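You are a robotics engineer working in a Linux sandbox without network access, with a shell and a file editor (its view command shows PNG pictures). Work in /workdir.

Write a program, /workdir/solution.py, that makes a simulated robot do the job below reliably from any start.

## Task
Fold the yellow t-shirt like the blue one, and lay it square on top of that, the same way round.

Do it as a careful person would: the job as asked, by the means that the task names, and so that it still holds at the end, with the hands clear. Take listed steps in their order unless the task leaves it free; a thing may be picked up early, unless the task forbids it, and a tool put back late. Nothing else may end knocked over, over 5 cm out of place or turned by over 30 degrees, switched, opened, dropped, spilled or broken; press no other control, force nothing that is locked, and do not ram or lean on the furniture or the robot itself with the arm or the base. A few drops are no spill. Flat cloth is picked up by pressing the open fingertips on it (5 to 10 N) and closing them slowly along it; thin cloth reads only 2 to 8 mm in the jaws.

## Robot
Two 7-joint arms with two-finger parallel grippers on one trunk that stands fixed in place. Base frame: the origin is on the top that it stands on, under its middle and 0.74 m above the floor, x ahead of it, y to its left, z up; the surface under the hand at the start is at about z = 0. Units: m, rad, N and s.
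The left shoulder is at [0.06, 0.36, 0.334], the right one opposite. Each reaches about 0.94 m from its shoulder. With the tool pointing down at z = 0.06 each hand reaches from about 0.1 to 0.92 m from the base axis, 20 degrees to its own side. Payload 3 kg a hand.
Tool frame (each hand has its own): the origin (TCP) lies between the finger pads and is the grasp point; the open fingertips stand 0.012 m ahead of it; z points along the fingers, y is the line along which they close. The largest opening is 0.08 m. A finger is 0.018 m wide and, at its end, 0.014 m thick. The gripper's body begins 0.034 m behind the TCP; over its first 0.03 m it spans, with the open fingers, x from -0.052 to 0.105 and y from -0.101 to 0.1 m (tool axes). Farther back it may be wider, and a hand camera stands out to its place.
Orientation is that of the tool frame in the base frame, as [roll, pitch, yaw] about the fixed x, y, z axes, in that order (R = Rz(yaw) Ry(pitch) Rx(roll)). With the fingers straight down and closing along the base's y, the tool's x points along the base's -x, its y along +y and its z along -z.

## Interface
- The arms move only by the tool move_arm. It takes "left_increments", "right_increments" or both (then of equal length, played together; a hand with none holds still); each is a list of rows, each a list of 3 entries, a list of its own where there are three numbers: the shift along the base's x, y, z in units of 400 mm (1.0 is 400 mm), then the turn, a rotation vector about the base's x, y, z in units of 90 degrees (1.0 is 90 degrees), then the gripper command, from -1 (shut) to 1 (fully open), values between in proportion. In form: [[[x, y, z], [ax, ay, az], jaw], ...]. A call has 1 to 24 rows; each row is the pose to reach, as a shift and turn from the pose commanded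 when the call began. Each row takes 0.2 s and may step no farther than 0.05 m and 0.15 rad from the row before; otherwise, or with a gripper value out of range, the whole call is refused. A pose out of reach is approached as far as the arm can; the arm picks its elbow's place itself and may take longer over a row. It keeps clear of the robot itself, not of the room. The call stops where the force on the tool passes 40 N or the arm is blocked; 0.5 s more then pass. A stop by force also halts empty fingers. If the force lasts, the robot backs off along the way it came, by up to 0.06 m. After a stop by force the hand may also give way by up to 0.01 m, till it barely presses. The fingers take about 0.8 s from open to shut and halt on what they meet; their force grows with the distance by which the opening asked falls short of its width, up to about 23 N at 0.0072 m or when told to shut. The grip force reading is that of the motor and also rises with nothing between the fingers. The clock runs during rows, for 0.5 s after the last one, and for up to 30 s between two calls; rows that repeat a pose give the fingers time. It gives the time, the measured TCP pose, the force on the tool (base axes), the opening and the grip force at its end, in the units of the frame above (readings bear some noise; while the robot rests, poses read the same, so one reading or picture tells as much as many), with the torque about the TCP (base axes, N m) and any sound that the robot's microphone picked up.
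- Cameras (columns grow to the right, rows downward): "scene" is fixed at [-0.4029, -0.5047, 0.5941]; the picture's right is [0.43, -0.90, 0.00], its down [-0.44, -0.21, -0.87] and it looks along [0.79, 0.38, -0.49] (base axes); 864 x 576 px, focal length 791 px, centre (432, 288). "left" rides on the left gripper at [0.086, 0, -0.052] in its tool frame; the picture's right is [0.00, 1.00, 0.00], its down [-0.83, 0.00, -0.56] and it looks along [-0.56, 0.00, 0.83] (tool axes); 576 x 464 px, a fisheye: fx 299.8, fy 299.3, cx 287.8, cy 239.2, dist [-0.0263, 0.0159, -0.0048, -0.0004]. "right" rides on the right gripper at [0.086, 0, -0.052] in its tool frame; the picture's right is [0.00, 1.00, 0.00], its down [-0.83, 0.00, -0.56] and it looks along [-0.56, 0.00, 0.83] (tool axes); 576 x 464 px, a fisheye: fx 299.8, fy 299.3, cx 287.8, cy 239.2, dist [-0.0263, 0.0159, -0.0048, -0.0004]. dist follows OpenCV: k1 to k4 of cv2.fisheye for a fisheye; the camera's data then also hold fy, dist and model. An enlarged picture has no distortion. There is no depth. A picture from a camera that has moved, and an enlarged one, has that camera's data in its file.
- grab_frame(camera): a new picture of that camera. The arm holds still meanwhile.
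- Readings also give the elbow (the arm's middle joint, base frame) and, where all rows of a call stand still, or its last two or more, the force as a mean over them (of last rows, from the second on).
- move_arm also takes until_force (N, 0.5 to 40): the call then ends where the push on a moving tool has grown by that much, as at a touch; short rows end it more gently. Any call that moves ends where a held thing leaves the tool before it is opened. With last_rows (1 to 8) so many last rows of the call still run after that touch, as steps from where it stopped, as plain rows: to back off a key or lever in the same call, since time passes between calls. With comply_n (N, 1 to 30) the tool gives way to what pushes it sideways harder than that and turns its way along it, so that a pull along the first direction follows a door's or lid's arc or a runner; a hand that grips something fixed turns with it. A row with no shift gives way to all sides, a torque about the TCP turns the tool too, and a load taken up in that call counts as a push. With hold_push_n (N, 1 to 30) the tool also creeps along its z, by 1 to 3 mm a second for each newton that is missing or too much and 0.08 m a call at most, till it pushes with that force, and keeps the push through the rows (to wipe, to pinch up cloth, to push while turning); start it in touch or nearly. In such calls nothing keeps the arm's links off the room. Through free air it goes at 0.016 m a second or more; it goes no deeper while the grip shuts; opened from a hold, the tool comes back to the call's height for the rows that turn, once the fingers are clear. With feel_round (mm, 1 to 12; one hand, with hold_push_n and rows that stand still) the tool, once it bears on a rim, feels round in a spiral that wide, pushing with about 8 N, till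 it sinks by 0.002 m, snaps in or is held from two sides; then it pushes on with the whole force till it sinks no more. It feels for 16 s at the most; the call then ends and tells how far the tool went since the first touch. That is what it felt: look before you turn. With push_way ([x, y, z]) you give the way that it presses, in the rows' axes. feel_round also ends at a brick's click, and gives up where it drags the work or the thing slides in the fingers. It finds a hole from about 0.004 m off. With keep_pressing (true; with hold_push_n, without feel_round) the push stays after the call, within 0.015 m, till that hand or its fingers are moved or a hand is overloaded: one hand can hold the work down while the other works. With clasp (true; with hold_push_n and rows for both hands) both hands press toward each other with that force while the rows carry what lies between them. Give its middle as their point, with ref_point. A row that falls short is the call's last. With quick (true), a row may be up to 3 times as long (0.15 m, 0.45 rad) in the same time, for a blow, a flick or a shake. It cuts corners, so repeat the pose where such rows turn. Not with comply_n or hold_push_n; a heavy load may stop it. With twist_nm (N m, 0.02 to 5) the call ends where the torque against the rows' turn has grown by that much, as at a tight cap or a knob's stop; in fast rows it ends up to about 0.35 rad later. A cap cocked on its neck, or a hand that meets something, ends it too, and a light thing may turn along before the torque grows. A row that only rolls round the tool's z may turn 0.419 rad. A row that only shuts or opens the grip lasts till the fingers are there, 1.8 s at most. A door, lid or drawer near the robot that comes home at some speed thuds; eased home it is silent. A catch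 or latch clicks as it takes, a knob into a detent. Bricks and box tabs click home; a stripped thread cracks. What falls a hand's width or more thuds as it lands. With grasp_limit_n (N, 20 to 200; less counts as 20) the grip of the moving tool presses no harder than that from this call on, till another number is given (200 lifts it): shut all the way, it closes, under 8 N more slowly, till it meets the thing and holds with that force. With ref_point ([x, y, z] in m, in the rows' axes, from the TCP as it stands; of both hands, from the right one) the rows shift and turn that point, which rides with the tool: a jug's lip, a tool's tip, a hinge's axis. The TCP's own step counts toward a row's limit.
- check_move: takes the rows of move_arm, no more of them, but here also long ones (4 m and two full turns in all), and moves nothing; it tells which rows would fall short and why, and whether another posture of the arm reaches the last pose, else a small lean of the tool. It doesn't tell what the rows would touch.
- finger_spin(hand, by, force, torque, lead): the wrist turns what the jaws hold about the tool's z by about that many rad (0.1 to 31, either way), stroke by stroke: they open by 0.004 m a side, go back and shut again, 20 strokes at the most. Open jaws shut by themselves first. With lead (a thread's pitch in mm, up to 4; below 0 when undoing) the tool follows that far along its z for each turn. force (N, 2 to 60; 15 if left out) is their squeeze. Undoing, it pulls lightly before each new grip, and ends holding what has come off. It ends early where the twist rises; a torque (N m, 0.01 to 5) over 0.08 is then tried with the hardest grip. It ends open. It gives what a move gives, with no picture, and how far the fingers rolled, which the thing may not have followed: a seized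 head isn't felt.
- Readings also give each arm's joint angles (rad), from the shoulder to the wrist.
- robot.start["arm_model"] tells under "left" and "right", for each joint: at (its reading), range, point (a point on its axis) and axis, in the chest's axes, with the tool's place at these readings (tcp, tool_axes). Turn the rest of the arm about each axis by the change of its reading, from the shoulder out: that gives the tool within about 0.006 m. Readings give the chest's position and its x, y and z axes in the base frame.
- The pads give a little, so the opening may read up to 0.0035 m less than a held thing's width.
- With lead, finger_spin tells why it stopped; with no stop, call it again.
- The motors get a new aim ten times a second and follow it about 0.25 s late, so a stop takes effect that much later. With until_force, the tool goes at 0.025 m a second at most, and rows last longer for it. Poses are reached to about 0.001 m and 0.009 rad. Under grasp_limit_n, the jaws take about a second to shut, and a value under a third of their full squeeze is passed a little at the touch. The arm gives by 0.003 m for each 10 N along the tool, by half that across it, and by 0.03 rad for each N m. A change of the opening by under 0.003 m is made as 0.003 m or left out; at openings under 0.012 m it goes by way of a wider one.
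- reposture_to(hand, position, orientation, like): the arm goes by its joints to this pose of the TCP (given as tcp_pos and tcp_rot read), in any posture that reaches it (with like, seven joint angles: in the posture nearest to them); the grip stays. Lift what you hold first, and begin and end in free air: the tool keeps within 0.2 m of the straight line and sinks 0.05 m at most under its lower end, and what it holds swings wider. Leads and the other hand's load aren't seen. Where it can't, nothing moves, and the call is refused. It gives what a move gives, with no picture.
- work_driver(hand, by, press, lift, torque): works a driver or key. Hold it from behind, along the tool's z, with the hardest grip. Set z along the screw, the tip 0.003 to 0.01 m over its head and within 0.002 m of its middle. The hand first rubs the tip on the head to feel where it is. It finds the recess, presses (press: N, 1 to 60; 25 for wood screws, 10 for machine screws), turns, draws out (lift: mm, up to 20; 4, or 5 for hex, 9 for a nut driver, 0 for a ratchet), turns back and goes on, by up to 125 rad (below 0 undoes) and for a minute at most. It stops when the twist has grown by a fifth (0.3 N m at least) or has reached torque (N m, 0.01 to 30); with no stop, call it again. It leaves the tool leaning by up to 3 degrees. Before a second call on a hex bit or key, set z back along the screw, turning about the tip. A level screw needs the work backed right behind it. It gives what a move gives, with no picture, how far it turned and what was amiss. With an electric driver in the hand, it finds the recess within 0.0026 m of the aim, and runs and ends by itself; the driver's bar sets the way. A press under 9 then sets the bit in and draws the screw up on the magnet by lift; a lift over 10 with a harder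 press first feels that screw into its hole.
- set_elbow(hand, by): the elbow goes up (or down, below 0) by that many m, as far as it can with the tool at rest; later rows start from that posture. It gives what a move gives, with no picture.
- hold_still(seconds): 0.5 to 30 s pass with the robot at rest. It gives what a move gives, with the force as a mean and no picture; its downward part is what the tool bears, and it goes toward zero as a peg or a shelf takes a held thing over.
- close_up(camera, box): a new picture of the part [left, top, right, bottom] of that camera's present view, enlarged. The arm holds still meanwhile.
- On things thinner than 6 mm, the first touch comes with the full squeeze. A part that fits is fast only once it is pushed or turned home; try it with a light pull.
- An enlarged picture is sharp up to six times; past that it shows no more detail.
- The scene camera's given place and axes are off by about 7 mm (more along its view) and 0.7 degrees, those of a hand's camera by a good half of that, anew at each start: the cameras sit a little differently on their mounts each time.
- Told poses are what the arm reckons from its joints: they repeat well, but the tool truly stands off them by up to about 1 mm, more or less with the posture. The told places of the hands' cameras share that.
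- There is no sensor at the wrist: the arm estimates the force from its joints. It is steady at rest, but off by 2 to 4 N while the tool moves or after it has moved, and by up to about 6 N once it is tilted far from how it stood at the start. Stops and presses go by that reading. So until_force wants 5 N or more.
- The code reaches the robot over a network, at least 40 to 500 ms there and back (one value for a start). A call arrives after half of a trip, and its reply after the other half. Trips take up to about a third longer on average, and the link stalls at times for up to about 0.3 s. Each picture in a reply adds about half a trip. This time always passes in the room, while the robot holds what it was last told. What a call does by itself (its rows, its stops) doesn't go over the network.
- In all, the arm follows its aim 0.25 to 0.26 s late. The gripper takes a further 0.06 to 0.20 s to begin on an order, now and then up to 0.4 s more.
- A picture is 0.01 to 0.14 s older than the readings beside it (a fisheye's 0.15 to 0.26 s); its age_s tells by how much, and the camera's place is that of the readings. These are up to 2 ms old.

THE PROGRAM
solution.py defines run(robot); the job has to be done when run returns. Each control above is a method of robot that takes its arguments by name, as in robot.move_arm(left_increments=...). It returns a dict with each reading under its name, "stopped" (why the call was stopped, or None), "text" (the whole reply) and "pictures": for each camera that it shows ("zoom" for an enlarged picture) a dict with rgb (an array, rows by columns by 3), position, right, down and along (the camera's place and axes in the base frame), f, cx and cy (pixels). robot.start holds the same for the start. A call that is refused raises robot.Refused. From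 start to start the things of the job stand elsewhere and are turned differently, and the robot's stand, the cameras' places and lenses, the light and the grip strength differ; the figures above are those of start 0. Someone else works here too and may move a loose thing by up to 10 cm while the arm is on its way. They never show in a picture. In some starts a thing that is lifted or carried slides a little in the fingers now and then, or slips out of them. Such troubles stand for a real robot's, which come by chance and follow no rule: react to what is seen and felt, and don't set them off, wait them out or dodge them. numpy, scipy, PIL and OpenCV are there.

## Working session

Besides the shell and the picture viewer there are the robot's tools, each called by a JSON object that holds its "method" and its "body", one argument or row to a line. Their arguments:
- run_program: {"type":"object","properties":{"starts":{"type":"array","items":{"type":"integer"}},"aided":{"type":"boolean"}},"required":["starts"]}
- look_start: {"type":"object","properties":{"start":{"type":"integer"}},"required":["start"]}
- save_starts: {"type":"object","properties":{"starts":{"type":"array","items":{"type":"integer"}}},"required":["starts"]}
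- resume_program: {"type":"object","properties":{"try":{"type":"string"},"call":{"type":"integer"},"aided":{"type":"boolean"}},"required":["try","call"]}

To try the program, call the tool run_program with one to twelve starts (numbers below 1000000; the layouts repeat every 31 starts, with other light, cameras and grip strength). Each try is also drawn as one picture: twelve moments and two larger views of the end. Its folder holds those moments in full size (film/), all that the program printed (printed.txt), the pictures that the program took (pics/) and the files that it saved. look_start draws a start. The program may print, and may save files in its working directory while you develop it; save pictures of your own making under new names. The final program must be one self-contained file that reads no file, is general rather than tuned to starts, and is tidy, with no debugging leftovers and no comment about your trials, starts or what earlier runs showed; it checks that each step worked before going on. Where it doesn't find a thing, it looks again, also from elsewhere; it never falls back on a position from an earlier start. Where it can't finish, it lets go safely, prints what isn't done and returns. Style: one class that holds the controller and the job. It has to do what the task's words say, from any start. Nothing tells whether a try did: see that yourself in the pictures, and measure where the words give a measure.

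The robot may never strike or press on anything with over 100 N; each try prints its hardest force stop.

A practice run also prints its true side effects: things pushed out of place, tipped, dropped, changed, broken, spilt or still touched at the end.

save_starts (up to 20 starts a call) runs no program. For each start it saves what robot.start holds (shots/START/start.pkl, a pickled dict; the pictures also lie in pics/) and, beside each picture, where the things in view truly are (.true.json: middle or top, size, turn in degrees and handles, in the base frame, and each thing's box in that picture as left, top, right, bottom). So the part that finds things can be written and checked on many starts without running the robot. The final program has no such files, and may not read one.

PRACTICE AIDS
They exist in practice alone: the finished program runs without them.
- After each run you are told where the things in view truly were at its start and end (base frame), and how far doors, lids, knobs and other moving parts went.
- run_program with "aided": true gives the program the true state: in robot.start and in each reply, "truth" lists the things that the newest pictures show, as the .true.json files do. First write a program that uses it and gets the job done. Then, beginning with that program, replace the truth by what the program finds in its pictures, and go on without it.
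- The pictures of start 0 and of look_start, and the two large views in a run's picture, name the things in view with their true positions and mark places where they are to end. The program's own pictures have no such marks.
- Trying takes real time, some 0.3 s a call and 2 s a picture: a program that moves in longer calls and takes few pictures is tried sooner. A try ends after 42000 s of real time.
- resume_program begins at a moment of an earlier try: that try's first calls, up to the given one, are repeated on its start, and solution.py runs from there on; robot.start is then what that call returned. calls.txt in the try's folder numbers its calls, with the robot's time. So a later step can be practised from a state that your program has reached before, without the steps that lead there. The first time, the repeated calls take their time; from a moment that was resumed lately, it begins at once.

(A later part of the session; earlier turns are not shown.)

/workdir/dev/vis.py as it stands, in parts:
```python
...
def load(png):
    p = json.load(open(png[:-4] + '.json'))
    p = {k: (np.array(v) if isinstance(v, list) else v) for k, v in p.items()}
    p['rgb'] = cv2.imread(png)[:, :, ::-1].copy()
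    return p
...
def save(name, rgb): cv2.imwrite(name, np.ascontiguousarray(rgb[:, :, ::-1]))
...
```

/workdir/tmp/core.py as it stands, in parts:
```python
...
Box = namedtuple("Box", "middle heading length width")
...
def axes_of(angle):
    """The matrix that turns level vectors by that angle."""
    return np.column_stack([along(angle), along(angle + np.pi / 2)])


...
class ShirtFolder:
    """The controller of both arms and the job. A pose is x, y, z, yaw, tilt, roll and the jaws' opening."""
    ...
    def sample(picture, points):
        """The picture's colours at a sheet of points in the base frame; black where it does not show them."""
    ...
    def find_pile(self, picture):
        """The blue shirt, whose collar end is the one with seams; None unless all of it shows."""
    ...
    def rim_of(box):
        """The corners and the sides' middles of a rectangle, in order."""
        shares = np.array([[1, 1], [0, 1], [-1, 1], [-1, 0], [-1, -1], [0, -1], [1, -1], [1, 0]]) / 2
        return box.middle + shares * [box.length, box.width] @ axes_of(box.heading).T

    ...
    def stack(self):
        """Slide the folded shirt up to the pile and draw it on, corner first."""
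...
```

View /workdir/tmp/a.png

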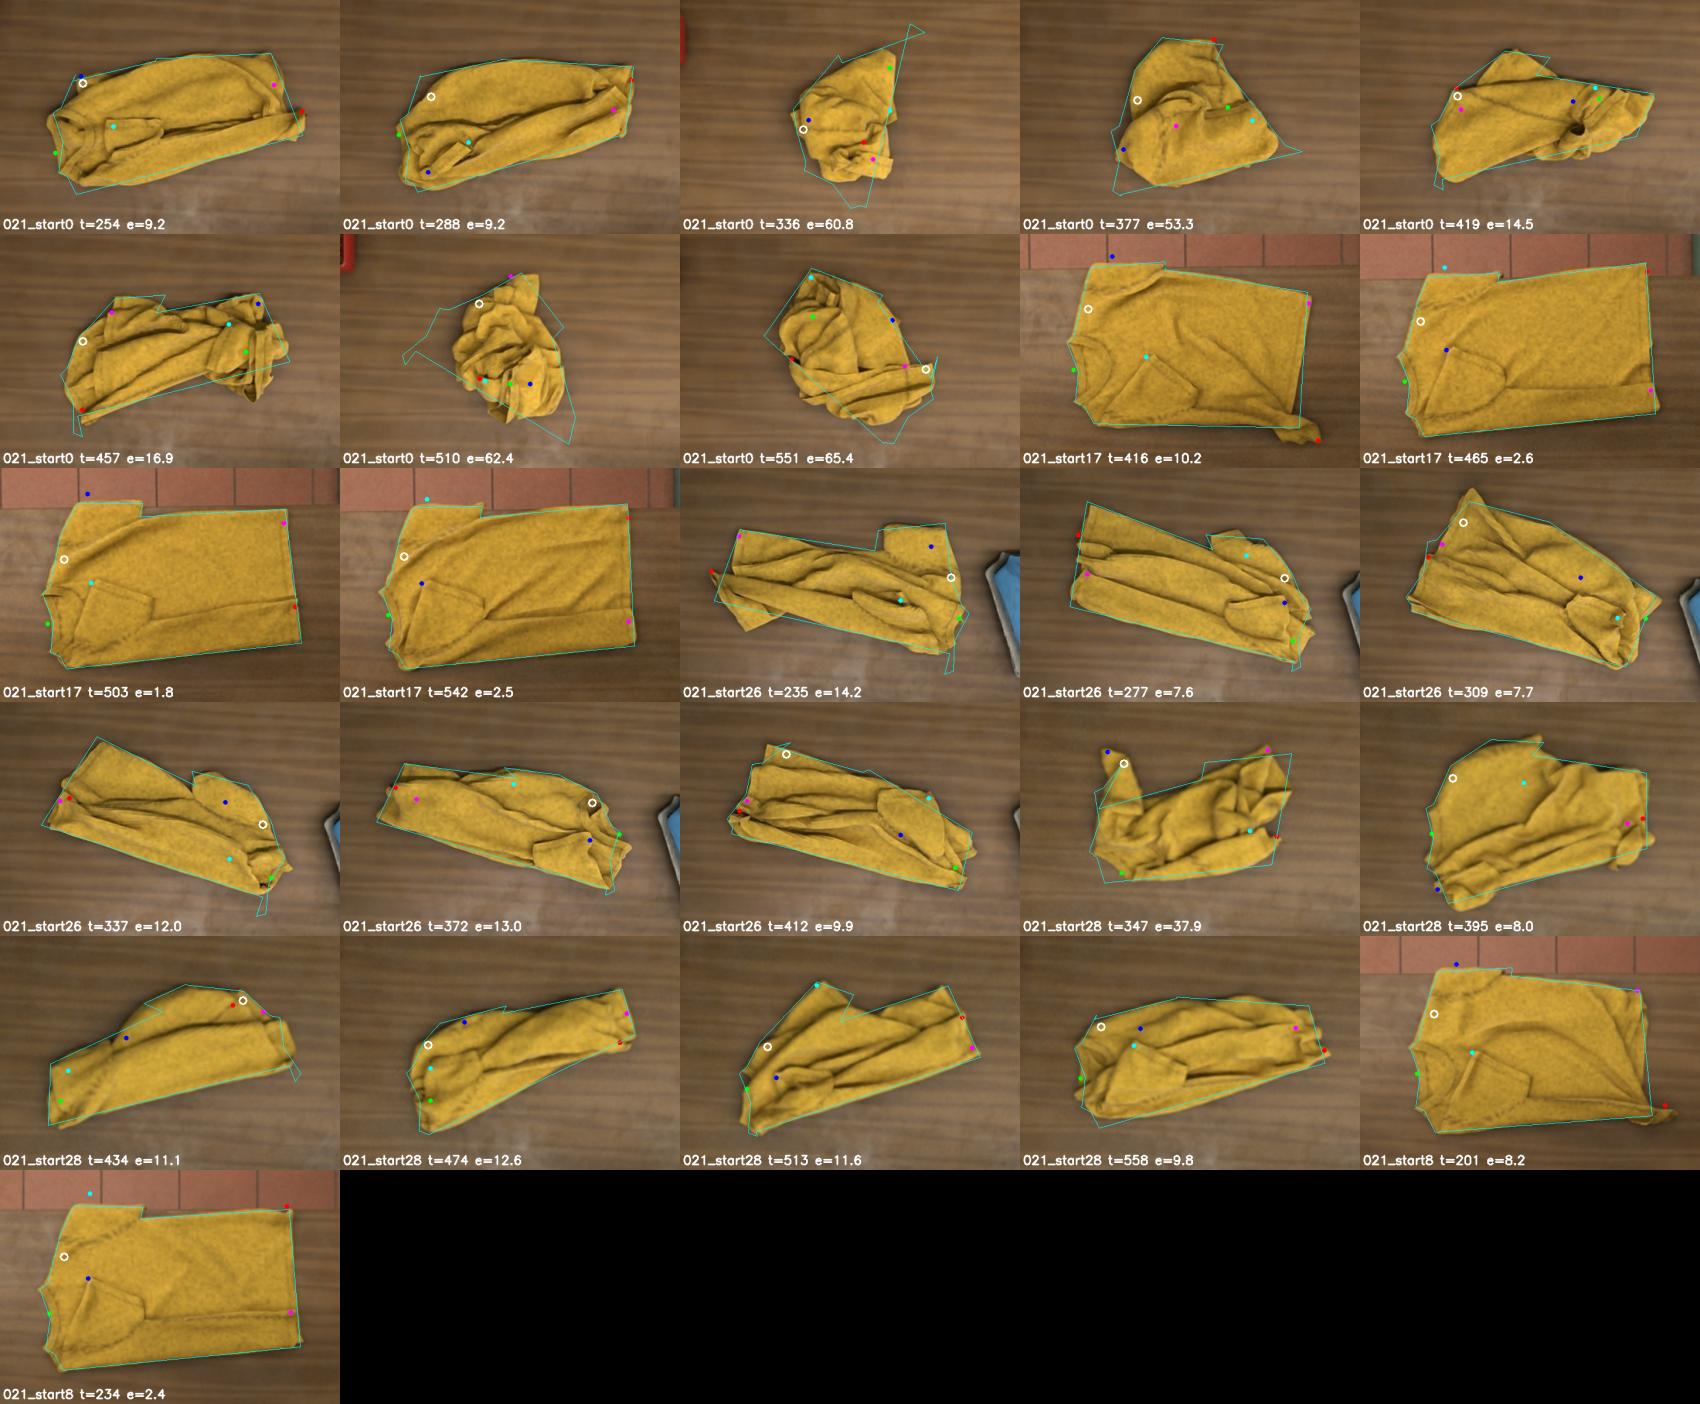

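```bash
cd /workdir; cat > tmp/t3.py <<'E'
import sys, os, json; sys.path[:0]=['/workdir/dev','/workdir/tmp']
import numpy as np, cv2, vis, glob
from core import *
np.set_printoptions(precision=3,suppress=True,linewidth=200)
x=ShirtFolder.__new__(ShirtFolder); R=[]; ims=[]
for n in range(31):
    d=glob.glob(f'/workdir/runs/00[567]_start{n}/pics/')[0]
    t=[t for f in glob.glob(f'/workdir/shots/{n}/pics/*.true.json') for t in json.load(open(f))['things'] if 'blue' in t['name']]
    if not t: continue
    t=t[0]; c=np.array(t['centre'][:2]); h='left' if c[1]>0 else 'right'
    p=vis.load(d+{'left':'002_left.png','right':'003_right.png'}[h]); b=x.find_pile(p)
    e=(c-b.middle)@axes_of(b.heading); a=(np.radians(t['yaw'])+np.pi/2-b.heading+np.pi/2)%np.pi-np.pi/2
    R.append([*e,a,b.length,b.width,*(c-b.middle)]); print(n,np.array(R[-1]),t['size'])
    if n in (0,2,13,17):
        g=np.stack(np.meshgrid(c[0]+np.arange(.17,-.17,-.0008),c[1]+np.arange(.17,-.17,-.0008),.04,indexing='ij'),3)[:,:,0]
        im=np.ascontiguousarray(x.sample(p,g)); px=lambda q:(int((c[1]+.17-q[1])/.0008),int((c[0]+.17-q[0])/.0008))
        cv2.polylines(im,[np.array([px(q) for q in x.rim_of(Box(c,b.heading+a,.229,.189))])],True,(255,0,0),1)
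        cv2.polylines(im,[np.array([px(q) for q in x.rim_of(b)])],True,(0,255,0),1); ims.append(im)
R=np.array(R); print(R.mean(0),R.std(0)); vis.save('/workdir/tmp/a.png',np.hstack(ims))
E
python tmp/t3.py
```

```text
0 [ 0.01   0.001 -0.022  0.208  0.171  0.009  0.002] [0.189, 0.229, 0.021]
3 [ 0.003  0.005  0.001  0.204  0.171 -0.004 -0.004] [0.189, 0.229, 0.021]
5 [-0.008  0.005  0.006  0.203  0.169  0.007 -0.006] [0.189, 0.229, 0.021]
6 [ 0.006  0.009 -0.002  0.203  0.171 -0.     0.01 ] [0.189, 0.229, 0.021]
7 [-0.    -0.    -0.009  0.206  0.172  0.     0.   ] [0.189, 0.229, 0.021]
9 [ 0.001  0.003 -0.014  0.205  0.17  -0.001 -0.003] [0.189, 0.229, 0.021]
10 [-0.     0.003 -0.037  0.207  0.17  -0.     0.003] [0.189, 0.229, 0.021]
11 [ 0.013  0.001 -0.021  0.2    0.167  0.012 -0.006] [0.189, 0.229, 0.021]
12 [ 0.001  0.001 -0.017  0.206  0.169  0.     0.001] [0.189, 0.229, 0.021]
13 [-0.001 -0.001 -0.008  0.203  0.169 -0.001 -0.001] [0.189, 0.229, 0.021]
15 [-0.002 -0.003 -0.012  0.203  0.17   0.003  0.002] [0.189, 0.229, 0.021]
16 [ 0.003  0.     0.005  0.204  0.169 -0.003 -0.   ] [0.189, 0.229, 0.021]
17 [ 0.005 -0.007 -0.016  0.203  0.168 -0.006  0.006] [0.189, 0.229, 0.021]
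20 [ 0.    -0.001 -0.016  0.208  0.171  0.001 -0.001] [0.189, 0.229, 0.021]
22 [ 0.001  0.008  0.     0.204  0.171 -0.002 -0.008] [0.189, 0.229, 0.021]
26 [-0.001  0.    -0.014  0.204  0.169 -0.001 -0.   ] [0.189, 0.229, 0.021]
28 [ 0.005 -0.004 -0.035  0.204  0.168  0.004 -0.005] [0.189, 0.229, 0.021]
29 [ 0.005  0.    -0.008  0.203  0.172 -0.005  0.002] [0.189, 0.229, 0.021]
30 [ 0.005  0.    -0.006  0.204  0.169 -0.005 -0.001] [0.189, 0.229, 0.021]
[ 0.002  0.001 -0.012  0.204  0.17   0.    -0.   ] [0.004 0.004 0.011 0.002 0.001 0.005 0.004]
```

View /workdir/tmp/a.png

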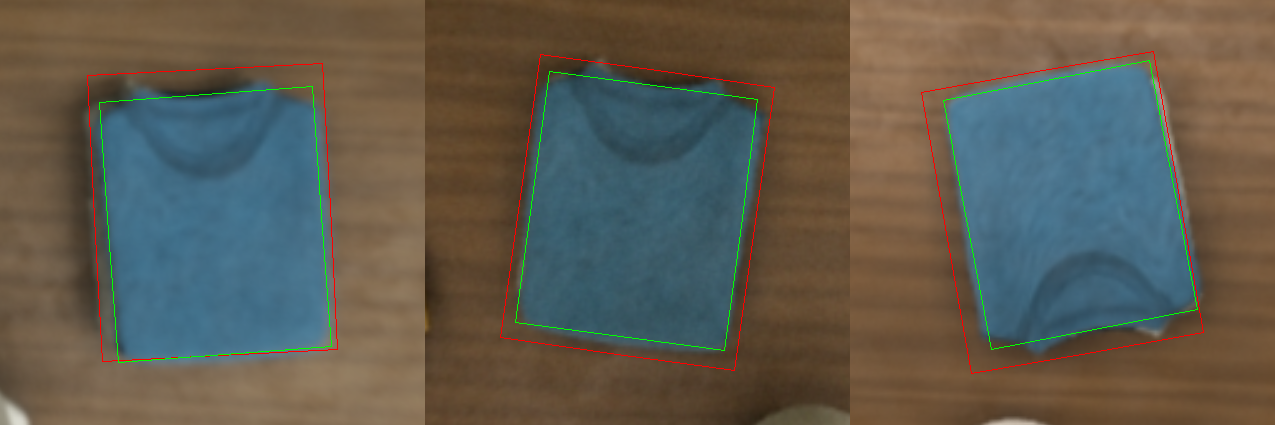

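```bash
cd /workdir; wc -l src/*.py; cat src/00_head.py src/10_arm.py
```

```text
  119 src/00_head.py
  188 src/10_arm.py
  109 src/20_sight.py
  123 src/25_shirt.py
  257 src/30_cloth.py
  390 src/40_job.py
 1186 total
"""Shake out a crumpled t-shirt, fold it like the blue one and lay it on that pile."""
from collections import namedtuple
from itertools import product

import cv2
import numpy as np
from scipy import ndimage
from scipy.optimize import least_squares
from scipy.spatial.transform import Rotation

HANDS = ("left", "right")
SIDE = {"left": 1.0, "right": -1.0}
OTHER = {"left": "right", "right": "left"}

# The right arm with all joints at zero, from its shoulder; the left one is its mirror image.
SHOULDER = np.array([0.06, -0.36, 0.334])
JOINT_POINTS = np.array([[0, 0, 0], [0, 0, 0], [0, 0, 0.316], [0.0825, 0, 0.316], [0, 0, 0.7], [0, 0, 0.7],
                         [-0.088, 0, 0.907]])
JOINT_LOW = np.array([-2.7, -1.6, -2.7, 0.75, -2.7, -0.4, -3.5])
JOINT_HIGH = np.array([2.7, 1.6, 2.7, 2.93, 2.7, 3.0, 1.95])
# Balls that cover an arm: the joint that carries each, its offset from that joint's point, its radius.
BALLS = np.array([
    [0, 0, 0, -0.27, 0.09], [0, 0, 0, -0.13, 0.065], [0, 0, 0.065, 0, 0.065], [0, 0, -0.065, 0, 0.065],
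    [1, 0, 0, 0.11, 0.075], [1, 0, 0, 0.21, 0.062], [2, 0.0825, 0.06, 0, 0.062], [2, 0.0825, -0.06, 0, 0.062],
    [3, -0.0825, 0, 0.09, 0.062], [4, 0, 0, -0.2, 0.068], [4, 0, 0, -0.1, 0.085], [4, 0, 0.075, -0.01, 0.052],
    [4, 0, -0.075, -0.01, 0.052], [5, 0, 0, 0, 0.055], [5, -0.088, 0, -0.015, 0.055], [6, 0, 0, -0.135, 0.06],
    [6, 0, 0.068, -0.067, 0.04], [6, 0, -0.068, -0.067, 0.04], [6, -0.012, 0, -0.06, 0.042],
    [6, 0.086, 0, -0.056, 0.027], [6, 0, 0, -0.012, 0.024]])
TRUNK_BALLS, WRIST_BALLS, HAND_BALLS = slice(0, 5), slice(11, None), slice(16, 20)
MAST = np.array([-0.04, 0.0])
TIP = 0.012
FINGERS_DOWN = np.diag([-1.0, 1.0, -1.0])

# How dearly a hand's yaw, tilt and roll may depart from those asked.
LOOSE, HOLDING, PINCHING, AIMING = (0.1, 0.4, 0.4), (1.5, 1.0, 1.0), (2.0, 2.0, 60.0), (2.0, 10.0, 10.0)

# The grid of all top views, and the heights of the floor and of the pile's top.
CELL = 0.002
MAP = np.stack(np.meshgrid(np.arange(0.0, 0.72, CELL), np.arange(-1.0, 1.0, CELL), indexing="ij"), 2)
FLOOR, PILE_TOP = -0.74, 0.04

# The flat shirt, as depth below the collar's tips and distance from the middle line.
LENGTH = 0.425
COLLAR = np.array([[0.014, 0.06], [0.0, 0.051], [0.012, 0.0], [0.0, -0.051], [0.014, -0.06]])
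SHOULDER_SEAM, ARMPIT = np.array([0.043, 0.135]), np.array([0.183, 0.15])
SLEEVE_EDGES = np.array([[0.015, 0.042], [0.072, 0.1]])
NECKLINE = ((0.062, 0.045), (0.079, 0.059))

# The folded shirt's width between the creases at its collar end and at its hem.
WIDTHS = (0.182, 0.172)

# A folded shirt, with the heading of its collar end; a flat one, with the axes of its depth and side as rows of frame.
Box = namedtuple("Box", "middle heading length width")
Lie = namedtuple("Lie", "collar frame shape corners error")
# A pinch: where, the line along which the jaws close, their gap, the height under the cloth, and whether the finger
# at the back of that line keeps its place.
Grip = namedtuple("Grip", "place out gap level anchored", defaults=(0.0, True))


def unit(v):
    v = np.asarray(v, float)
    return v / (np.linalg.norm(v) + 1e-12)


def heading(v):
    return float(np.arctan2(v[1], v[0]))


def along(angle):
    return np.array([np.cos(angle), np.sin(angle)])


def left_of(v):
    return v[..., ::-1] * [-1, 1]


def axes_of(angle):
    """The matrix that turns level vectors by that angle."""
    return np.column_stack([along(angle), along(angle + np.pi / 2)])


def wrap(angle):
    return (angle + np.pi) % (2 * np.pi) - np.pi


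def tool_axes(angles):
    """The tool's axes for yaw, tilt (about the closing line) and roll; all zero is fingers down, camera behind."""
    angles = np.asarray(angles, float)
    turns = Rotation.from_euler("ZYX", angles.reshape(-1, 3)).as_matrix()
    return (turns @ FINGERS_DOWN).reshape(angles.shape + (3,))


class Trouble(Exception):
    """A step did not go as meant; it is tried again from a fresh look."""


class Mess(Trouble):
    """The shirt is not in the shape that a step needs; it has to be shaken out anew."""


class NoWay(Trouble):
    """A planned move is not safe, and nothing has moved."""


class ShirtFolder:
    """The controller of both arms and the job. A pose is x, y, z, yaw, tilt, roll and the jaws' opening."""

    def __init__(self, robot):
        self.robot = robot
        self.state = robot.start
        self.pose = {}
        self.opening = {h: 0.08 for h in HANDS}
        self.walls = np.array([-0.21, 0.62, -0.56, 0.56])
        self.table = self.room = self.pile = self.shirt_at = self.collar = None
        self.chance = np.random.default_rng(0)
        self.read(robot.start)

    def trace(self, *words, **things):
        pass

    # ------------------------------------------------------------------ moving

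    def read(self, reply):
        """Take over a reply's readings, with each yaw counted as the wrist has wound it."""
        self.state = reply
        for h in HANDS:
            place, joints = np.array(reply[h + "_tcp_pos"], float), reply[h + "_joint angles"]
            axes = Rotation.from_euler("xyz", reply[h + "_tcp_rot"]).as_matrix()
            angles = Rotation.from_matrix(axes @ FINGERS_DOWN).as_euler("ZYX")
            wound = heading(place[:2] - self.shoulder(h)) + SIDE[h] * joints[6]
            angles[0] = wound + wrap(angles[0] - wound)
            self.pose[h] = np.r_[place, angles, self.opening[h]]
        return reply

    @staticmethod
    def shoulder(hand):
        return SHOULDER[:2] * [1, -SIDE[hand]]

    def send(self, rows, **options):
        """One call of move_arm through the poses rows[hand]."""
        for h, poses in rows.items():
            shifts = (poses[:, :3] - self.pose[h][:3]) / 0.4
            turns = Rotation.from_matrix(tool_axes(poses[:, 3:6]) @ tool_axes(self.pose[h][3:6]).T).as_rotvec()
            jaws = np.clip(poses[:, 6] / 0.04 - 1, -1, 1)
            options[h + "_increments"] = [[s.tolist(), (t / (np.pi / 2)).tolist(), float(j)]
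                                          for s, t, j in zip(shifts, turns, jaws)]
            self.opening[h] = float(poses[-1, 6])
        return self.read(self.robot.move_arm(**options))

    def follow(self, route, step=0.045):
        """Move through the poses route[hand], both hands in step; step is the way per row, for each leg."""
        chains = {h: np.vstack([self.pose[h], poses]) for h, poses in route.items()}
        legs = np.abs(np.diff(np.stack(list(chains.values())), axis=1))
        counts = np.maximum(np.linalg.norm(legs[..., :3], axis=2) / step, legs[..., 3:6].sum(2) / 0.14).max(0)
        rows = {h: self.spread(chain, np.ceil(counts + 1e-6).astype(int)) for h, chain in chains.items()}
        total = len(next(iter(rows.values())))
        for part in np.array_split(np.arange(total), -(-total // 24)):
            reply = self.send({h: poses[part] for h, poses in rows.items()})
            if reply["stopped"]:
                raise Trouble(reply["stopped"])
            if any(np.linalg.norm(self.pose[h][:3] - rows[h][part[-1], :3]) > 0.02 for h in rows):
                self.trace("short", [line for line in reply["text"].splitlines() if "reach" in line])
                raise Trouble("a hand fell short of its way")

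    @staticmethod
    def spread(chain, counts):
        """The poses along a chain (second last axis) with counts[i] steps on leg i."""
        legs = np.repeat(np.arange(len(counts)), counts)
        share = np.concatenate([np.arange(1, n + 1) / n for n in counts])[:, None]
        return chain[..., legs, :] * (1 - share) + chain[..., legs + 1, :] * share

    # ---------------------------------------------------------------- planning

    @staticmethod
    def links(joints):
        """Each joint's point and axes for a batch of right-arm postures; the last point is the TCP."""
        x, y, z = (np.tile(axis, (len(joints), 1)) for axis in np.eye(3))
        point, points, frames = np.tile(SHOULDER, (len(joints), 1)), [], []
        for i, (dx, _, dz) in enumerate(np.diff(JOINT_POINTS, axis=0, prepend=0)):
            point = point + dx * x + dz * z
            c, s = np.cos(joints[:, i:i + 1]), np.sin(joints[:, i:i + 1])
            if i % 2:
                x, z = c * x - s * z, s * x + c * z
            else:
                x, y = c * x + s * y, c * y - s * x
            points.append(point)
            frames.append(np.stack([x, y, z], 2))
        return np.stack(points, 1), np.stack(frames, 1)

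    def foresee(self, hand, poses):
        """The joints, the balls and the tool's lag as the arm follows each of a batch of ways by least motion."""
        flip = -SIDE[hand]
        places, axes = poses[..., :3] * [1, flip, 1], tool_axes(poses[..., 3:6] * [flip, 1, flip])
        joints = np.tile(self.state[hand + "_joint angles"], (len(poses), 1))
        points, frames = self.links(joints)
        carrier, way = BALLS[:, 0].astype(int), []
        for i in range(poses.shape[1]):
            hinges = frames[:, np.arange(7), :, [2, 1, 2, 1, 2, 1, 2]].swapaxes(0, 1)
            slope = np.concatenate([np.cross(hinges, points[:, 6:] - points), hinges], 2)
            turn = axes[:, i] @ frames[:, 6].swapaxes(1, 2)
            twist = (turn - turn.swapaxes(1, 2))[:, [2, 0, 1], [1, 2, 0]] / 2
            miss = np.concatenate([places[:, i] - points[:, 6], twist], 1)[..., None]
            joints = joints + (slope @ np.linalg.solve(slope.swapaxes(1, 2) @ slope + 2e-4 * np.eye(6), miss))[..., 0]
            points, frames = self.links(joints)
            balls = points[:, carrier] + (frames[:, carrier] * BALLS[:, None, 1:4]).sum(3)
            way.append((joints, balls * [1, flip, 1], np.linalg.norm(places[:, i] - points[:, 6], axis=1)))
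        return [np.stack(part, 1) for part in zip(*way)]

    def faults(self, ways):
        """How far, in metres, each step of a batch of ways comes within the margins of each kind of danger."""
        def gaps(a, b, radii_a, radii_b):
            squares = (a * a).sum(3)[..., None] + (b * b).sum(3)[..., None, :] - 2 * a @ b.swapaxes(2, 3)
            return (np.sqrt(np.abs(squares)) - radii_b).min(3) - radii_a

        radii, found, bodies = BALLS[:, 4], [], []
        for h in HANDS:
            if h not in ways:
                bodies.append(self.foresee(h, self.pose[h][None, None])[1])
                continue
            joints, balls, lag = self.foresee(h, ways[h])
            x, y, z = np.moveaxis(balls, 3, 0)
            ground = np.clip(PILE_TOP - self.beyond(self.pile, balls[..., :2]), 0, PILE_TOP) if self.pile else 0
            room = np.minimum.reduce([x - self.walls[0], self.walls[1] - x, y - self.walls[2], self.walls[3] - y])
            found += [0.15 * np.maximum(JOINT_LOW - joints, joints - JOINT_HIGH), lag[..., None] - 0.006,
                      2 * (radii - room)[..., 4:], radii + 0.055 - np.hypot(x - MAST[0], y - MAST[1]),
                      radii + 0.075 - np.linalg.norm(balls - [0, 0, 0.06], axis=3),
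                      np.maximum(radii + 0.008 - z, radii + ground - z)[..., HAND_BALLS],
                      0.025 - gaps(balls[:, :, WRIST_BALLS], balls[:, :, TRUNK_BALLS], radii[WRIST_BALLS],
                                   radii[TRUNK_BALLS])]
            bodies.append(balls)
        found.append(0.02 - gaps(*bodies, radii, radii))
        return np.stack([np.linalg.norm(np.maximum(f, 0), axis=2) for f in found], 2)

    def leanings(self, route, weights):
        """First guesses at the hands' turns: none, wrists drawn back into easy reach, and wrists leaning apart too."""
        guesses = np.zeros((3,) + weights.shape)
        for i, (h, poses) in enumerate(route.items()):
            arm = poses[:, :2] - self.shoulder(h)
            radius = np.linalg.norm(arm, axis=1, keepdims=True)
            span = np.hypot(radius - 0.088, poses[:, 2:3] - 0.127)
            gap = poses[:, :2] - route.get(OTHER[h], poses)[:, :2]
            reaching = arm / radius * (np.clip(span, 0.27, 0.68) - span) / 0.2
            parting = 2 * gap * (np.linalg.norm(gap, axis=1, keepdims=True) < 0.22)
            for guess, lean in zip(guesses[1:], (reaching, reaching + parting)):
                ahead = along(poses[:, 3]).T
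                guess[i, :, 1] = 1.2 * (lean * ahead).sum(1)
                guess[i, :, 2] = -(lean * left_of(ahead)).sum(1) * (weights[i, :, 2] < 20)
        return guesses

    def ease(self, route, stiffness, rounds):
        """Turn the hands of a route as little as keeps the arms clear; gives route, cost and worst fault."""
        hands = list(route)
        chains = np.stack([np.vstack([self.pose[h], route[h]]) for h in hands])
        legs = np.abs(np.diff(chains, axis=1))
        lengths = np.linalg.norm(legs[..., :3], axis=2)
        counts = np.ceil(np.maximum(lengths / 0.05, legs[..., 3:6].sum(2) / 0.25).max(0) + 1e-6).astype(int)
        weights = np.array([stiffness[h] for h in hands], float)
        steady = 0.08 / (lengths[:, 1:, None] + 0.02)
        present = self.faults({h: self.pose[h][None, None] for h in hands})

        def errors(turns):
            tried = np.repeat(chains[None], len(turns), 0)
            tried[:, :, 1:, 3:6] += turns
            faults = self.faults({h: self.spread(tried[:, i], counts) for i, h in enumerate(hands)})
            faults = np.maximum(faults - present * 0.7 ** np.arange(faults.shape[1])[:, None], 0)
            parts = (turns * weights, np.diff(turns, axis=2) * steady, 80 * faults)
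            return np.concatenate([p.reshape(len(turns), -1) for p in parts], 1), faults.max((1, 2)), tried

        guesses = self.leanings(route, weights)
        found = errors(guesses)
        best = np.argmin((found[0] ** 2).sum(1))
        turns, (error, worst, tried) = guesses[best], (part[best] for part in found)
        nudges = 0.02 * np.eye(turns.size).reshape((-1,) + turns.shape)
        for _ in range(rounds):
            if worst < 0.001 and not turns.any():
                break
            slope = (errors(turns + nudges)[0] - error) / 0.02
            moves = np.array([np.linalg.solve(slope @ slope.T + damping * np.eye(turns.size), -slope @ error)
                              for damping in (0.01, 0.3, 2, 10, 60, 400)])
            options = turns + np.clip(moves, -0.5, 0.5).reshape((-1,) + turns.shape)
            found = errors(options)
            best = np.argmin((found[0] ** 2).sum(1))
            gain = error @ error - found[0][best] @ found[0][best]
            if gain > 0:
                turns, (error, worst, tried) = options[best], (part[best] for part in found)
            if gain < 0.02 * (error @ error):
                break
        return {h: tried[i, 1:] for i, h in enumerate(hands)}, error @ error + 0.004 * counts.sum(), worst

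    def plan(self, route, stiffness, detour=False):
        """The cost and the best form of a route; with a detour to its start, the hands may be turned by half turns."""
        route = {h: np.array(poses, float) for h, poses in route.items()}
        choices = []
        for h, poses in route.items():
            arm = np.arctan2(*(poses[:, :2] - self.shoulder(h)).T[::-1])
            middle = np.mean(arm - poses[:, 3]) - 0.78 * SIDE[h]
            choices.append(sorted(np.pi * np.arange(-6, 7), key=lambda turn: abs(turn - middle))[:2] if detour else [0.0])
        variants = [{h: poses + turn * np.eye(7)[3] for (h, poses), turn in zip(route.items(), choice)}
                    for choice in product(*choices)]
        if detour:
            variants = [{h: np.vstack([self.between(h, self.pose[h], poses[0]), poses]) for h, poses in variant.items()}
                        for variant in variants]
        if len(variants) > 2:
            variants = sorted(variants, key=lambda variant: self.ease(variant, stiffness, 2)[1])[:2]
        best, cost, worst = min((self.ease(variant, stiffness, 10) for variant in variants), key=lambda r: r[1])
        self.trace("plan", cost=cost, worst=worst)
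        return (cost if worst < 0.02 else np.inf), best
```

```bash
cd /workdir; cat src/20_sight.py
```

```text
    # ------------------------------------------------------------------ seeing

    def photo(self, hand):
        return self.robot.grab_frame(camera=hand)["pictures"][hand]

    @staticmethod
    def sample(picture, points):
        """The picture's colours at a sheet of points in the base frame; black where it does not show them."""
        x, y, z = ((points - picture["position"]) @ np.array(picture[axis]) for axis in ("right", "down", "along"))
        radius = np.hypot(x, y) + 1e-9
        angle = np.minimum(np.arctan2(radius, z), 1.5)
        if picture.get("model") == "fisheye":
            bent = angle * np.polyval(np.r_[picture["dist"][::-1], 1], angle ** 2) + 9 * (angle > 1.0)
        else:
            bent = np.tan(angle)
        u = picture["cx"] - 0.5 + picture["f"] * bent * x / radius
        v = picture["cy"] - 0.5 + picture.get("fy", picture["f"]) * bent * y / radius
        return cv2.remap(picture["rgb"], u.astype(np.float32), v.astype(np.float32), cv2.INTER_LINEAR)

    def top_view(self, picture, height):
        """The picture as a map of the level plane at that height."""
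        return self.sample(picture, np.dstack([MAP, np.full(MAP.shape[:2], height)]))

    @staticmethod
    def tints(image):
        """Redness, yellowness and brightness, as logarithms so that shade does not change the first two."""
        red, green, blue = np.moveaxis(np.log(cv2.GaussianBlur(image.astype(np.float32), (0, 0), 0.7) + 4), 2, 0)
        return red - green, green - blue, green

    @staticmethod
    def largest(mask):
        """The largest patch of a mask, without its holes."""
        labels, count = ndimage.label(ndimage.binary_opening(mask, iterations=1))
        if not count:
            return labels > 0
        return ndimage.binary_fill_holes(labels == 1 + np.argmax(np.bincount(labels.ravel())[1:]))

    def yellow(self, image):
        redness, yellowness, _ = self.tints(image)
        core = self.largest((yellowness > 0.72) & (redness < 0.5))
        if core.sum() < 100:
            return core & False
        return self.largest((yellowness > np.median(yellowness[core]) - 0.33) & (redness < 0.55)
                            & ndimage.binary_dilation(core, iterations=10))

    def blue(self, image):
        redness, yellowness, _ = self.tints(image)
        return self.largest((redness < -0.15) & (yellowness < -0.02) & (redness + yellowness < -0.35))

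    def map_table(self, pictures):
        """Find the table's edges, the walls beyond them and the room left between the things on it."""
        view = np.where(MAP[..., 1:] > 0, *(self.top_view(pictures[h], 0.0) for h in HANDS))
        redness, _, brightness = self.tints(view)
        x, y = MAP[:, 0, 0], MAP[0, :, 1]
        shirt = ndimage.binary_dilation(self.yellow(view), iterations=5)
        for h in HANDS:
            half = SIDE[h] * y > 0
            redness[:, half] -= np.median(redness[np.ix_((x > 0.15) & (x < 0.45), half & (np.abs(y) < 0.45))])
        wood = (np.abs(ndimage.uniform_filter(redness, 5)) < 0.085) & (brightness > 2.5)
        top = wood | shirt | ndimage.binary_dilation(self.blue(view), iterations=12)

        def edge(places, share, start):
            beyond = places[(places > start) & (share < 0.4)]
            return beyond.min() if beyond.size else places.max()

        far = edge(x, top[:, np.abs(y) < 0.45].mean(1), 0.3)
        across = top[(x > 0.15) & (x < far - 0.02)].mean(0)
        left, right = edge(y, across, 0.4), -edge(-y, across, 0.4)
        self.table = np.array([far, right, left])
        front = 1.0 if self.floor_shows(pictures, far) else far
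        self.walls = np.array([min(far - 0.725, -0.2), front, right - 0.02, left + 0.02])
        inside = (x < far - 0.01)[:, None] & (y > right + 0.01) & (y < left - 0.01)
        things = ndimage.binary_opening(inside & ~wood & ~shirt, iterations=4)
        self.room = ndimage.distance_transform_edt(~things & (self.beyond(self.pile, MAP) > 0)) * CELL

    def room_at(self, points):
        """How far points on the table are from the nearest thing."""
        return ndimage.map_coordinates(self.room, ((np.atleast_2d(points) - MAP[0, 0]) / CELL).T, order=0, mode="nearest")

    def floor_shows(self, pictures, far):
        """Whether both cameras see the same floor beyond the table's far edge, so that no wall stands there."""
        eye = np.mean([pictures[h]["position"] for h in HANDS], 0)
        start = eye[0] + (far + 0.015 - eye[0]) * (eye[2] - FLOOR) / eye[2]
        floor = np.stack(np.meshgrid(start + np.arange(0, 0.26, 0.004), np.arange(-0.6, 0.6, 0.004), FLOOR,
                                     indexing="ij"), 3)[:, :, 0]
        grains = []
        for h in HANDS:
            brightness = self.tints(self.sample(pictures[h], floor))[2]
            grains.append(np.clip(brightness - cv2.GaussianBlur(brightness, (0, 0), 4), -0.05, 0.05))
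        match = cv2.matchTemplate(grains[0], grains[1][8:-8, 8:-8], cv2.TM_CCOEFF_NORMED).max()
        self.trace("floor", match=match)
        return match > 0.22

    def find_pile(self, picture):
        """The blue shirt, whose collar end is the one with seams; None unless all of it shows."""
        view = self.top_view(picture, PILE_TOP)
        mask = ndimage.binary_opening(self.blue(view), iterations=5)
        if mask.sum() * CELL ** 2 < 0.028:
            return None
        _, sides, angle = cv2.minAreaRect(MAP[mask].astype(np.float32))
        box = self.fit_box(mask, np.radians(angle + 90 * (sides[1] > sides[0])))
        brightness = self.tints(view)[2]
        lines = np.maximum(cv2.GaussianBlur(brightness, (0, 0), 3) - cv2.GaussianBlur(brightness, (0, 0), 1), 0)
        ahead, aside = np.moveaxis((MAP - box.middle) @ axes_of(box.heading), 2, 0)
        ends = [np.mean(lines[(np.abs(way * ahead - box.length / 2 + 0.05) < 0.025) & (np.abs(aside) < 0.045)] ** 2)
                for way in (1, -1)]
        self.trace("pile", ends=np.sqrt(ends))
        return box._replace(heading=wrap(box.heading + np.pi * (ends[1] > ends[0])))
```

```bash
cd /workdir; cat src/25_shirt.py
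```

```text
    # ----------------------------------------------------------- reading shapes

    @staticmethod
    def outline(mask):
        """The points round a patch, in order and about 4 mm apart."""
        contour = max(cv2.findContours(mask.astype(np.uint8), cv2.RETR_EXTERNAL, cv2.CHAIN_APPROX_NONE)[0], key=len)
        return MAP[contour[::2, 0, 1], contour[::2, 0, 0]]

    @staticmethod
    def tip_of(mask, way):
        """The point of a patch that lies farthest along a way, and the way in which the patch points there."""
        points = MAP[mask]
        tip = points[np.argmax(points @ way)]
        return tip, unit(tip - points[np.linalg.norm(points - tip, axis=1) < 0.05].mean(0))

    @staticmethod
    def distances(points, corners):
        """From each point to the nearest side of a polygon."""
        sides = np.roll(corners, -1, 0) - corners
        offsets = points[:, None] - corners
        share = np.clip((offsets * sides).sum(2) / ((sides * sides).sum(1) + 1e-12), 0, 1)
        return np.linalg.norm(offsets - share[..., None] * sides, axis=2).min(1)

    @staticmethod
    def far_sleeve(far_pit, swing, sleeve):
        """The outline, as depth and side, from the far armpit round the sleeve and along the collar."""
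        shoulder, armpit = SHOULDER_SEAM + [0, far_pit - ARMPIT[1]], np.array([ARMPIT[0], far_pit])
        cuff = [root + sleeve * axes_of(swing) @ edge for root, edge in zip((armpit, shoulder), SLEEVE_EDGES)]
        return [armpit, *cuff, shoulder, *COLLAR]

    def fit_outline(self, mask, outline, guesses, leeway):
        """The outline(*shape), lying across in front of the robot with its neck either way, that best matches a patch.

        Each guess is a usual shape and how far it lies turned."""
        rim, leeway = self.outline(mask)[::2], np.array(leeway)
        outside = ndimage.distance_transform_edt(~mask) * CELL
        model = outline(*guesses[0][0])
        counts = np.ceil(np.linalg.norm(np.roll(model, -1, 0) - model, axis=1) / 0.03).astype(int)

        def frame(angle, side):
            return axes_of(angle).T * [[1], [side]]

        def placed(values, side):
            corners = values[:2] + outline(*values[3:]) @ frame(values[2], side)
            return corners, self.spread(np.vstack([corners, corners[:1]]), counts)

        def misses(values, side, usual):
            corners, marks = placed(values, side)
            back = ndimage.map_coordinates(outside, ((marks - MAP[0, 0]) / CELL).T, order=1, mode="nearest")
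            strain = (values[3:] - usual) / leeway
            return np.r_[self.distances(rim, corners), back, 0.005 * strain * (1 + strain ** 2)]

        fits = []
        for (usual, slant), side, turn, shift in product(guesses, (1, -1), (-0.25, 0.0, 0.25), (0.0, 0.02)):
            start = np.r_[0, 0, turn - side * (np.pi / 2 + slant), usual]
            start[:2] = rim.mean(0) - placed(start, side)[1].mean(0) + [shift, 0]
            fits.append((least_squares(misses, start, args=(side, usual), loss="soft_l1", f_scale=0.003, max_nfev=15,
                                       x_scale=np.r_[0.02, 0.02, 0.1, leeway]), side))
        fit, side = min(fits, key=lambda f: f[0].cost)
        self.trace("fits", costs=np.array([1e3 * min(f.cost for f, s in fits if s == k) for k in (1, -1)]))
        return Lie(fit.x[:2], frame(fit.x[2], side), fit.x[3:], placed(fit.x, side)[0],
                   np.sqrt(np.sum(fit.fun ** 2) / len(rim)))

    def fit_slanting(self, mask):
        """The shirt lying doubled along the line from its far hem corner to its near cuff or shoulder."""
        def outline(hem_depth, hem_side, end_depth, end_side, swing, sleeve, flap_turn, flap):
            hem, end = np.array([hem_depth, hem_side]), np.array([end_depth, end_side])
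            other_hem = hem + flap * along(2 * heading(end - hem) + np.pi / 2 + flap_turn)
            return np.array([hem, *self.far_sleeve(ARMPIT[1], swing, sleeve),
                             (0.036, max(0.75 * end_side, -SHOULDER_SEAM[1])), end, hem, other_hem, end])

        guesses = [((LENGTH - 0.01, ARMPIT[1], *end, 0.0, 1.0, 0.0, 0.28), slant)
                   for end, slant in (((0.1, -0.23), 0.87), ((0.03, -0.14), 0.65))]
        return self.fit_outline(mask, outline, guesses, (0.02, 0.025, 0.03, 0.035, 0.2, 0.12, 0.15, 0.02))

    def fit_flat(self, mask):
        """The shirt lying flat with its near side folded in."""
        def outline(near_top, near_hem, far_pit, far_hem, near_length, far_length, swing, sleeve):
            shoulder = np.interp(near_top, (COLLAR[0, 1], SHOULDER_SEAM[1]), (COLLAR[0, 0], SHOULDER_SEAM[0]))
            return np.array([(near_length, -near_hem), (far_length, far_hem), *self.far_sleeve(far_pit, swing, sleeve),
                             (shoulder, -near_top)])

        return self.fit_outline(mask, outline, [((0.095, 0.095, ARMPIT[1], ARMPIT[1], LENGTH, LENGTH, 0.0, 0.9), 0.0)],
                                (0.03, 0.05, 0.015, 0.045, 0.03, 0.03, 0.25, 0.5))

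    def neckline(self, picture, collar, frame, height, arc=(-1.25, 1.25)):
        """How clearly the deep front neckline shows at a collar whose depth and side run along frame's rows."""
        grid = np.stack(np.meshgrid(np.arange(-0.03, 0.13, 0.001), np.arange(-0.1, 0.1, 0.001), indexing="ij"), 2)
        image = self.sample(picture, np.dstack([collar + grid @ frame, np.full(grid.shape[:2], height)]))
        brightness = np.log(image.astype(np.float32).mean(2) + 4)
        dd, dn, nn = (ndimage.gaussian_filter(brightness, 2.0, order) for order in ((2, 0), (1, 1), (0, 2)))
        shifts = np.stack(np.meshgrid(np.arange(-20, 21), np.arange(-20, 21)), 2).reshape(-1, 1, 2)
        angles = np.linspace(*arc, 40)
        scores = []
        for deep, wide in NECKLINE:
            line = np.column_stack([0.012 + (deep - 0.012) * np.cos(angles), wide * np.sin(angles)])
            d, n = (normal := np.array([wide * np.cos(angles), (deep - 0.012) * np.sin(angles)])) / np.hypot(*normal)
            cells = tuple(np.moveaxis(np.round((line - grid[0, 0]) / 0.001).astype(int) + shifts, 2, 0))
            scores.append(np.clip(d * d * dd[cells] + 2 * d * n * dn[cells] + n * n * nn[cells], -0.004, 0.004).mean(1))
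        score = np.mean(scores, 0) / 0.004
        return score.max(), shifts[np.argmax(score), 0] * 0.001

    def fit_box(self, mask, collar):
        """The rectangle that best matches a folded shirt whose collar end has about that heading."""
        rim = self.outline(mask)
        angle = np.radians(cv2.minAreaRect(rim.astype(np.float32))[2])
        angle = collar + (angle - collar + np.pi / 4) % (np.pi / 2) - np.pi / 4
        spans = np.ptp(np.percentile(MAP[mask] @ axes_of(angle), [2, 98], axis=0), axis=0)
        fit = least_squares(lambda v: self.beyond(Box(v[:2], *v[2:]), rim), np.r_[MAP[mask].mean(0), angle, spans],
                            loss="soft_l1", f_scale=0.003, x_scale=[1, 1, 10, 1, 1])
        return Box(fit.x[:2], *fit.x[2:])

    @staticmethod
    def beyond(box, points):
        """How far points lie outside a rectangle; below zero inside."""
        return (np.abs((points - box.middle) @ axes_of(box.heading)) - [box.length / 2, box.width / 2]).max(-1)

    @staticmethod
    def rim_of(box):
        """The corners and the sides' middles of a rectangle, in order."""
        shares = np.array([[1, 1], [0, 1], [-1, 1], [-1, 0], [-1, -1], [0, -1], [1, -1], [1, 0]]) / 2
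        return box.middle + shares * [box.length, box.width] @ axes_of(box.heading).T
```

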